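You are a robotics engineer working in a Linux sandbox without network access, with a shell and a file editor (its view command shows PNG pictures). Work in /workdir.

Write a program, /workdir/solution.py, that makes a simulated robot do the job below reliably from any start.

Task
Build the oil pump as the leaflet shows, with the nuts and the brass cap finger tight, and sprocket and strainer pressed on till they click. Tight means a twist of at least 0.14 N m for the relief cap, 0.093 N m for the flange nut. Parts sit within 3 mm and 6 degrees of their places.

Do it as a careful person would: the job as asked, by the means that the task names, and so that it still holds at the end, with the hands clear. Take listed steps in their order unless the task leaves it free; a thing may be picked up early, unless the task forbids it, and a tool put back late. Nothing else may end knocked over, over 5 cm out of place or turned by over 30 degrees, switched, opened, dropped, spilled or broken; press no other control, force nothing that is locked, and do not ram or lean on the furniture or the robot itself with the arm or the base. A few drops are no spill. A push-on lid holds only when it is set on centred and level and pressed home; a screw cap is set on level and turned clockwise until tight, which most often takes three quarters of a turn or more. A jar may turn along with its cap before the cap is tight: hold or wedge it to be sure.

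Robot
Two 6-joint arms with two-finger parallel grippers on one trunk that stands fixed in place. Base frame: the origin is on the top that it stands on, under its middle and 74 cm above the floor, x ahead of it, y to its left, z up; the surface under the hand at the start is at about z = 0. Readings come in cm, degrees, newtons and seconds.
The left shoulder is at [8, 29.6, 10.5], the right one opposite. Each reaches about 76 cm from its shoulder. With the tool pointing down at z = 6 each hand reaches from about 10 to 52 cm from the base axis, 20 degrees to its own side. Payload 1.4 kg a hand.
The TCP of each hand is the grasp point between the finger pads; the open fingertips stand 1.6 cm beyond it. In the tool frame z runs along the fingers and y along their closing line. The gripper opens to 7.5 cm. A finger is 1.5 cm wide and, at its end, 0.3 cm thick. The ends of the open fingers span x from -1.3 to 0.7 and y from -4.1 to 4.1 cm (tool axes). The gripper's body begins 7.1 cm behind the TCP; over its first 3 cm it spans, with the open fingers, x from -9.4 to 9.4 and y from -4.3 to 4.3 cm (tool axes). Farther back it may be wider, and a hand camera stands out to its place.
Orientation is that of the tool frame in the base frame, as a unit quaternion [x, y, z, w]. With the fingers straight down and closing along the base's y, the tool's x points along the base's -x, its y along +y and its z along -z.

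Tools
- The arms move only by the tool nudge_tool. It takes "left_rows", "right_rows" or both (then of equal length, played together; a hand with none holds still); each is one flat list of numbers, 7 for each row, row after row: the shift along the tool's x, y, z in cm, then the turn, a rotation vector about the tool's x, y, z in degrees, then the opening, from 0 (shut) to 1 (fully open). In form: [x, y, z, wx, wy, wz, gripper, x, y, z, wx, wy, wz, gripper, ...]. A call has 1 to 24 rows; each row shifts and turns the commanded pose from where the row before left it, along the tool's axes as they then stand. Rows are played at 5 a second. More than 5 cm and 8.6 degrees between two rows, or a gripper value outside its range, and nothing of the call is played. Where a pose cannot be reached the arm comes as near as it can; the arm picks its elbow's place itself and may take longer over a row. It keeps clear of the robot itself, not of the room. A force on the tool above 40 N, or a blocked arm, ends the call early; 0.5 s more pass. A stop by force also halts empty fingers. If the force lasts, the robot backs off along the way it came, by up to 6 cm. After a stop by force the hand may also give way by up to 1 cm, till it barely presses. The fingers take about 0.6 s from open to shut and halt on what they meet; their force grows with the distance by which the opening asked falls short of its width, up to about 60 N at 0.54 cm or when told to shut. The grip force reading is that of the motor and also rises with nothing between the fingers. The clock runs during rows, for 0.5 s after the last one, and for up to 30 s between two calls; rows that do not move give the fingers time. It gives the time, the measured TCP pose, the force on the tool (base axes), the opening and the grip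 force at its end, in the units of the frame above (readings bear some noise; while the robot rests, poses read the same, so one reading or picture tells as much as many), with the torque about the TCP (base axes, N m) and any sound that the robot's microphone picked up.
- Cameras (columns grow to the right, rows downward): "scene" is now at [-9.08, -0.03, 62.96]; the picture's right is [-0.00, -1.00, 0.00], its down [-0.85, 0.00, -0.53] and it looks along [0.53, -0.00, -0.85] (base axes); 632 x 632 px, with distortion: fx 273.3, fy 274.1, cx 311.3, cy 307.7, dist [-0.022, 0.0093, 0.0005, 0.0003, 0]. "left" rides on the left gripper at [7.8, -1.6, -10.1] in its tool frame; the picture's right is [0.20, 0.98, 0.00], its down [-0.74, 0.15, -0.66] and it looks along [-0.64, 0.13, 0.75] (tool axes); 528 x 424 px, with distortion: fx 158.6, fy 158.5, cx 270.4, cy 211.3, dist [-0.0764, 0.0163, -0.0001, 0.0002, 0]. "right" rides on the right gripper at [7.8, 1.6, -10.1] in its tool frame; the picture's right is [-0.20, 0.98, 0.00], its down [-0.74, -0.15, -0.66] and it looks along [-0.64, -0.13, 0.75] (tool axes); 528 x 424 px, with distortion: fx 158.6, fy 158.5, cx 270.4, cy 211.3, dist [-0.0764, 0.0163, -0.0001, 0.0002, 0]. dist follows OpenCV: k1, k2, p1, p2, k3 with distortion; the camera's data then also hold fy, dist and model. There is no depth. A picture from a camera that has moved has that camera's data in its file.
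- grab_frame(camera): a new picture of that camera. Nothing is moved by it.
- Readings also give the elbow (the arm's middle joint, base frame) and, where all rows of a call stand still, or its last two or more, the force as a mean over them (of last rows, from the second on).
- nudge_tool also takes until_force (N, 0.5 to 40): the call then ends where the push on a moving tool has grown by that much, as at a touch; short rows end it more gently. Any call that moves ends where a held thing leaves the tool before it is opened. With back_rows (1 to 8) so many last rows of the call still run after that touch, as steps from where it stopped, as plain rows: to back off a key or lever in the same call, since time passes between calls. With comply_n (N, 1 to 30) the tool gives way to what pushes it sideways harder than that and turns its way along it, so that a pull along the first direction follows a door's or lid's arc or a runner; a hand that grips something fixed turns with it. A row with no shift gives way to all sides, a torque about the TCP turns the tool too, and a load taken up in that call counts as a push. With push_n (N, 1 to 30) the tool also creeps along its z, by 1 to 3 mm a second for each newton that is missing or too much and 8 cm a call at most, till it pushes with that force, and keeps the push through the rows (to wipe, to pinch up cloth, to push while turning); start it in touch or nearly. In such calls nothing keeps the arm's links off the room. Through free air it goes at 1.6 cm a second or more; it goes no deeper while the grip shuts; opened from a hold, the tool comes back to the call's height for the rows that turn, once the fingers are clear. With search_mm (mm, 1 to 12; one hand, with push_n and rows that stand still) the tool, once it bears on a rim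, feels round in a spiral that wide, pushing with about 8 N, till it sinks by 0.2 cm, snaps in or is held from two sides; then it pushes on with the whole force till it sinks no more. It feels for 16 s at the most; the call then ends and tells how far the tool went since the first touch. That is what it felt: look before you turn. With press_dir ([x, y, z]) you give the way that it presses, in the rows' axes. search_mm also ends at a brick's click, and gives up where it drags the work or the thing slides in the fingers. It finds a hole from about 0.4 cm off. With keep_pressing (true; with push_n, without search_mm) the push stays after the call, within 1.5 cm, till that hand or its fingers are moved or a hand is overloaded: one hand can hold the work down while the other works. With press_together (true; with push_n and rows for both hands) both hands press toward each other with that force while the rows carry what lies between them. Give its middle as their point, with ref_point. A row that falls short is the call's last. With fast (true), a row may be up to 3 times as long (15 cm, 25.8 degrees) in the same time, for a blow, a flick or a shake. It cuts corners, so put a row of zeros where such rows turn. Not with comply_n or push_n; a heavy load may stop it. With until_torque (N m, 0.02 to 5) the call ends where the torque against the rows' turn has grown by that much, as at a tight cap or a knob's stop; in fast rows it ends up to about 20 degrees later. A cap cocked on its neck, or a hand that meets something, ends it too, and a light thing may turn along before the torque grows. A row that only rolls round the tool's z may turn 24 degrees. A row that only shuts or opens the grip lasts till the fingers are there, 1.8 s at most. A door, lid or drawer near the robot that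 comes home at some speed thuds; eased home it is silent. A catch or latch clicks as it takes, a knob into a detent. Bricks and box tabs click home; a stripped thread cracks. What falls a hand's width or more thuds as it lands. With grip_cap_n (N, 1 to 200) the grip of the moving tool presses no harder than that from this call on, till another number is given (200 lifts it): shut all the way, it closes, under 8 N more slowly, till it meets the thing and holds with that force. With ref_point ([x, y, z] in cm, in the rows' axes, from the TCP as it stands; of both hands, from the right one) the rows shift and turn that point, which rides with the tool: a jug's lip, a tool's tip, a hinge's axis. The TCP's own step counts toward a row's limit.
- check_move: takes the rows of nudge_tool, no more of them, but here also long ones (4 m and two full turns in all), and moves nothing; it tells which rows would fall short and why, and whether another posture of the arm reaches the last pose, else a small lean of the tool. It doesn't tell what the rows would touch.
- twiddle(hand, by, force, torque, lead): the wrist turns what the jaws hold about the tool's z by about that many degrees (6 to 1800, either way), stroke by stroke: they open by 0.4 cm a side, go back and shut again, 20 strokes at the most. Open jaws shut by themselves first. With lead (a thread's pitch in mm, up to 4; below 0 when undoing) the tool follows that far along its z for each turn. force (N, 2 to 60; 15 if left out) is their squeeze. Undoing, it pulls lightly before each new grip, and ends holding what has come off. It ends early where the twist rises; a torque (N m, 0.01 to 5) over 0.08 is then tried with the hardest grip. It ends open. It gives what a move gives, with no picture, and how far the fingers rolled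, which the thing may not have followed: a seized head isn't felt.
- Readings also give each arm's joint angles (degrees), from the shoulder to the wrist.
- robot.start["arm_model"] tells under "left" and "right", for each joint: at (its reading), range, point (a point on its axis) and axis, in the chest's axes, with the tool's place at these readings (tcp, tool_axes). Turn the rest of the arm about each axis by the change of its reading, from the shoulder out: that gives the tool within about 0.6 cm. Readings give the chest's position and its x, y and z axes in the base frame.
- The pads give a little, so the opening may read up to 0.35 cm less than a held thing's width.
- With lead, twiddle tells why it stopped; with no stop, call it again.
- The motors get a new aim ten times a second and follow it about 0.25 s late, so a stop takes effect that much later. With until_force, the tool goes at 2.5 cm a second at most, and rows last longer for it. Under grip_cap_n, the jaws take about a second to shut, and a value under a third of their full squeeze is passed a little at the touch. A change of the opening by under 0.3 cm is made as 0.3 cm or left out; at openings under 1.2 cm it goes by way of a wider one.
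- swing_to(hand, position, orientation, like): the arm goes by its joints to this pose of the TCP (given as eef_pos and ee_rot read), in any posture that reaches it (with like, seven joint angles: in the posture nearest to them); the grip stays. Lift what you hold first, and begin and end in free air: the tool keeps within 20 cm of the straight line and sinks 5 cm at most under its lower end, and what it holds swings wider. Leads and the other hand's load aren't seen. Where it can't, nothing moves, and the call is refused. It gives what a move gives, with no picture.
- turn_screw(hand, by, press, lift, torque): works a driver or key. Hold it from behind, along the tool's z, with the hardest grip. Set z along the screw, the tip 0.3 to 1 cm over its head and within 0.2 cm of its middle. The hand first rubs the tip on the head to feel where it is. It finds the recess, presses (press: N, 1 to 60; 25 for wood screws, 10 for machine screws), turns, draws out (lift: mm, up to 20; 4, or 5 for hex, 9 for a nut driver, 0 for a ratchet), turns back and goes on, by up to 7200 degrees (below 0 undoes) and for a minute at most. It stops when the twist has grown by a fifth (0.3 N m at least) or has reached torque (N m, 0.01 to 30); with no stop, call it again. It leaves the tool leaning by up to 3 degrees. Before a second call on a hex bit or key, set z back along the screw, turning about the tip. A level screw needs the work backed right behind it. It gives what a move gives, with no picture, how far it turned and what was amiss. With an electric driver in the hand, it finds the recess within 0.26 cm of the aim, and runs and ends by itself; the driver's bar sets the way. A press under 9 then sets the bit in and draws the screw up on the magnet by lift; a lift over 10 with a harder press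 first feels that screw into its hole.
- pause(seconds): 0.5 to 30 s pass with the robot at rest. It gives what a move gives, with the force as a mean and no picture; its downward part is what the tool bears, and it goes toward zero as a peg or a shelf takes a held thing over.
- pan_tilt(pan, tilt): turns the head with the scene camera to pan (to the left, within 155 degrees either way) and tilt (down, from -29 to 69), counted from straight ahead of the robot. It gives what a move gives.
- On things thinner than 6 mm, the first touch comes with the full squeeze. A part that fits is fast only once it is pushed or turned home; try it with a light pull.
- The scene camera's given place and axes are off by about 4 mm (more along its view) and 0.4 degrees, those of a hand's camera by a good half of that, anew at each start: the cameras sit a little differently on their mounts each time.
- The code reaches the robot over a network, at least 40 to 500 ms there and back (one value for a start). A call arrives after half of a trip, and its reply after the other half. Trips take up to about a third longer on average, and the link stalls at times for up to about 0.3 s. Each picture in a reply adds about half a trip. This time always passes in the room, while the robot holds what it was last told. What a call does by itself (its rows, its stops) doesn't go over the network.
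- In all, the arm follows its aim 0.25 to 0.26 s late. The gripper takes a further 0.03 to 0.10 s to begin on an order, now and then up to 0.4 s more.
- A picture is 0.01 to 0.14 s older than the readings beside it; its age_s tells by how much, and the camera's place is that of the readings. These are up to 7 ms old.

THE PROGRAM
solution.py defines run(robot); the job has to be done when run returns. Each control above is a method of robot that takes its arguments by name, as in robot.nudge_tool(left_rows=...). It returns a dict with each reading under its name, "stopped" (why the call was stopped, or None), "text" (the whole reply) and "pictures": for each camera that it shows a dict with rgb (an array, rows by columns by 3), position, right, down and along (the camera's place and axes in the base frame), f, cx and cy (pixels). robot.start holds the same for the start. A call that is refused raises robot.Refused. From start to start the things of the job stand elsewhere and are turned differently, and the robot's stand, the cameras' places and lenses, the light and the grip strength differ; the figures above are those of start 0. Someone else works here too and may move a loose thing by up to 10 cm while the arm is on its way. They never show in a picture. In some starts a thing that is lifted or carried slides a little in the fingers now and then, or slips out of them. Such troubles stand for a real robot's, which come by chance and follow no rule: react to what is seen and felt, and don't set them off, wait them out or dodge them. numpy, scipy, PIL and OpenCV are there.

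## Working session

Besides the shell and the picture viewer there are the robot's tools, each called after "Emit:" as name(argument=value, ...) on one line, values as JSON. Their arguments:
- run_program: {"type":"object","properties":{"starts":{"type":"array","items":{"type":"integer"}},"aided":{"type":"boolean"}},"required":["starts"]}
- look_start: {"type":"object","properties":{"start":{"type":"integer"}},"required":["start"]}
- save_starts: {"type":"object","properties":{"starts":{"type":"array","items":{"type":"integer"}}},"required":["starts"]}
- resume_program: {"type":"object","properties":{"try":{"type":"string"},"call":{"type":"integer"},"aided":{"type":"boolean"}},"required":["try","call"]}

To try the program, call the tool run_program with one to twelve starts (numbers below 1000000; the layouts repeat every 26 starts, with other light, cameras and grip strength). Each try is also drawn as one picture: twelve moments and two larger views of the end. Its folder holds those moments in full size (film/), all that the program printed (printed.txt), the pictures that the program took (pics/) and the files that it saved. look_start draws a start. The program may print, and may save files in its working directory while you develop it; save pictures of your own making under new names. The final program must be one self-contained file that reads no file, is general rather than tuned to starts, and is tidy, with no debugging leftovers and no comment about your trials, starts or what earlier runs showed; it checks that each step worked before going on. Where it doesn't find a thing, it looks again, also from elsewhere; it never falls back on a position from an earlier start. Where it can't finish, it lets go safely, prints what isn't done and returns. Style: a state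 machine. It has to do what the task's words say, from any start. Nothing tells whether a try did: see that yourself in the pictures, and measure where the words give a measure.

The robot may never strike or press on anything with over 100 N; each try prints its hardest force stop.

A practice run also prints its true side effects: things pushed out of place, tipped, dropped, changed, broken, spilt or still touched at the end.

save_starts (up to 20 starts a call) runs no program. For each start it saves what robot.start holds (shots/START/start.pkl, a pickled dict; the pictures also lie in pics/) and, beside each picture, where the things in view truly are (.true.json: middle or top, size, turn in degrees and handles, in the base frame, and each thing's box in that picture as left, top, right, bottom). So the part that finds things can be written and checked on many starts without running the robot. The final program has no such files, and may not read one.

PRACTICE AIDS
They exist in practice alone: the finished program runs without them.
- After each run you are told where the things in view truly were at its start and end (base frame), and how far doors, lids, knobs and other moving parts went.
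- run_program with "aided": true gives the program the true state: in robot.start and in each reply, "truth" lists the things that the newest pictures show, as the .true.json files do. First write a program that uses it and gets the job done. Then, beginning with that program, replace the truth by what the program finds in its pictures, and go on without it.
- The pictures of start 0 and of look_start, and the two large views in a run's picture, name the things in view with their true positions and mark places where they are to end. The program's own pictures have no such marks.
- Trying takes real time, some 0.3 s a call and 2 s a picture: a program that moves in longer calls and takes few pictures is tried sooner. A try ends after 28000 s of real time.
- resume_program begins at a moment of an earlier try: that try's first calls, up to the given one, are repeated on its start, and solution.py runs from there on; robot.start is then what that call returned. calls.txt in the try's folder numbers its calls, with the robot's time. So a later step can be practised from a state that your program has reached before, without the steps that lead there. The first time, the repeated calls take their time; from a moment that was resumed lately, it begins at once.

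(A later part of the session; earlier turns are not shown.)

View /workdir/tmp/d1040.png

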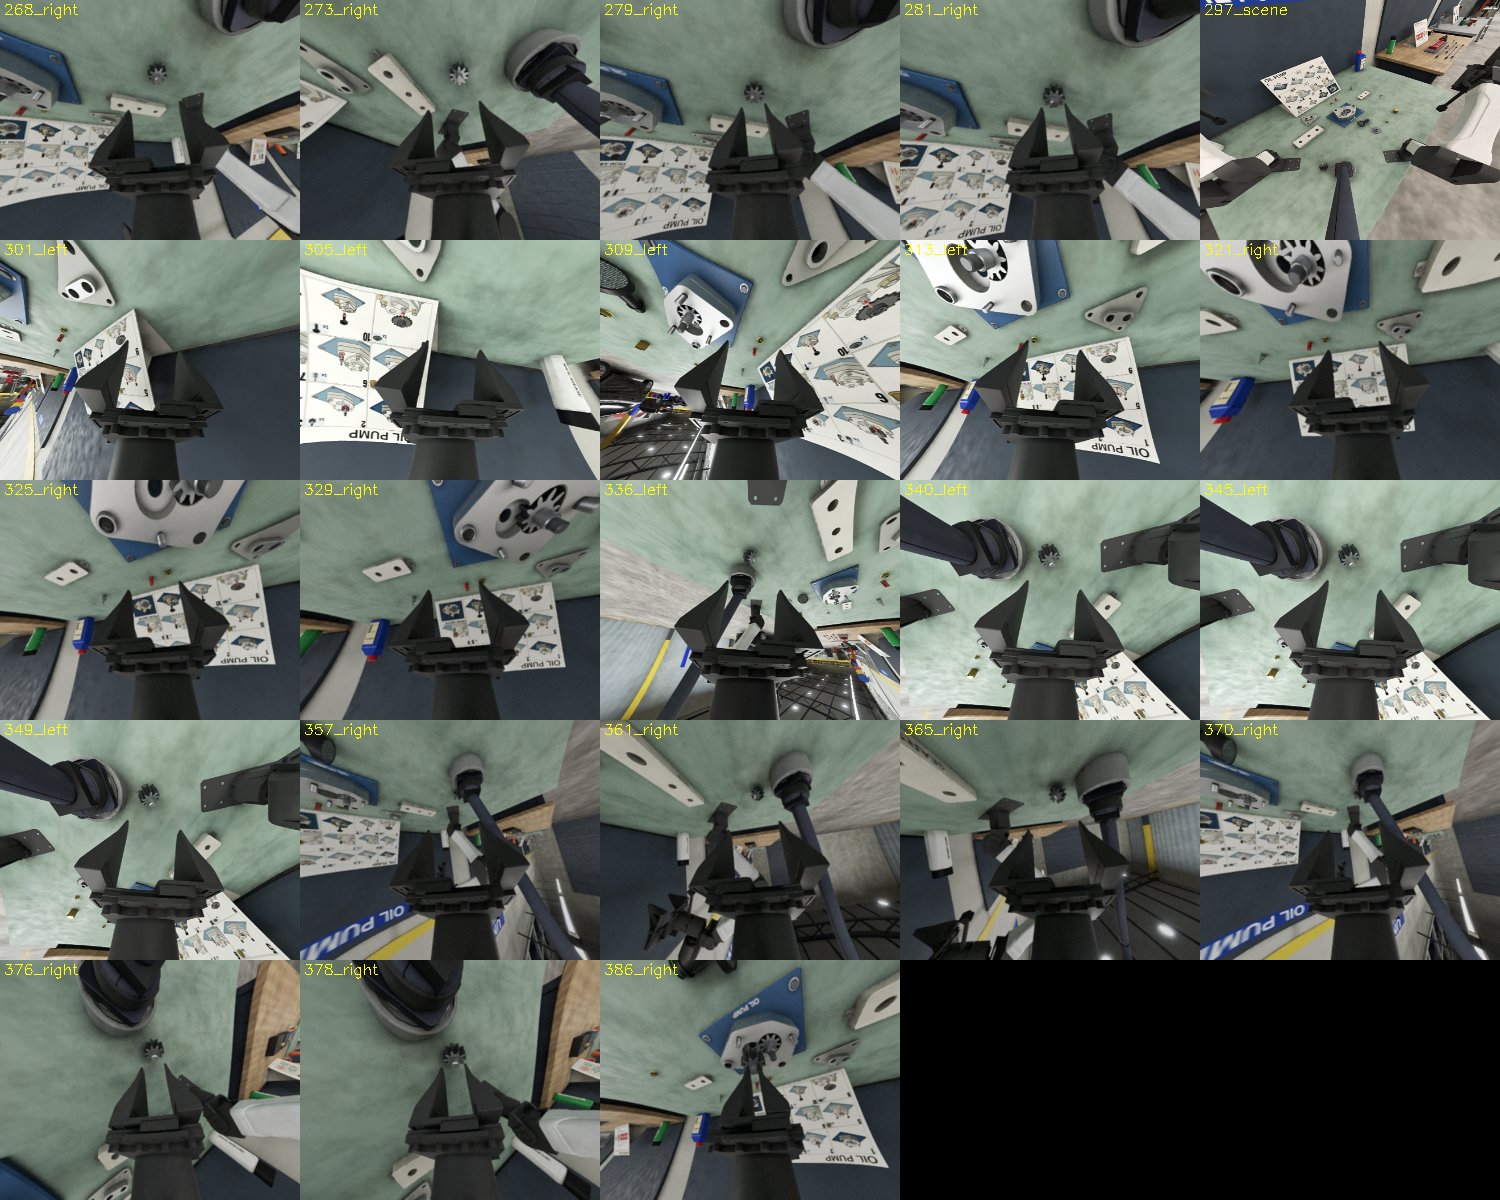

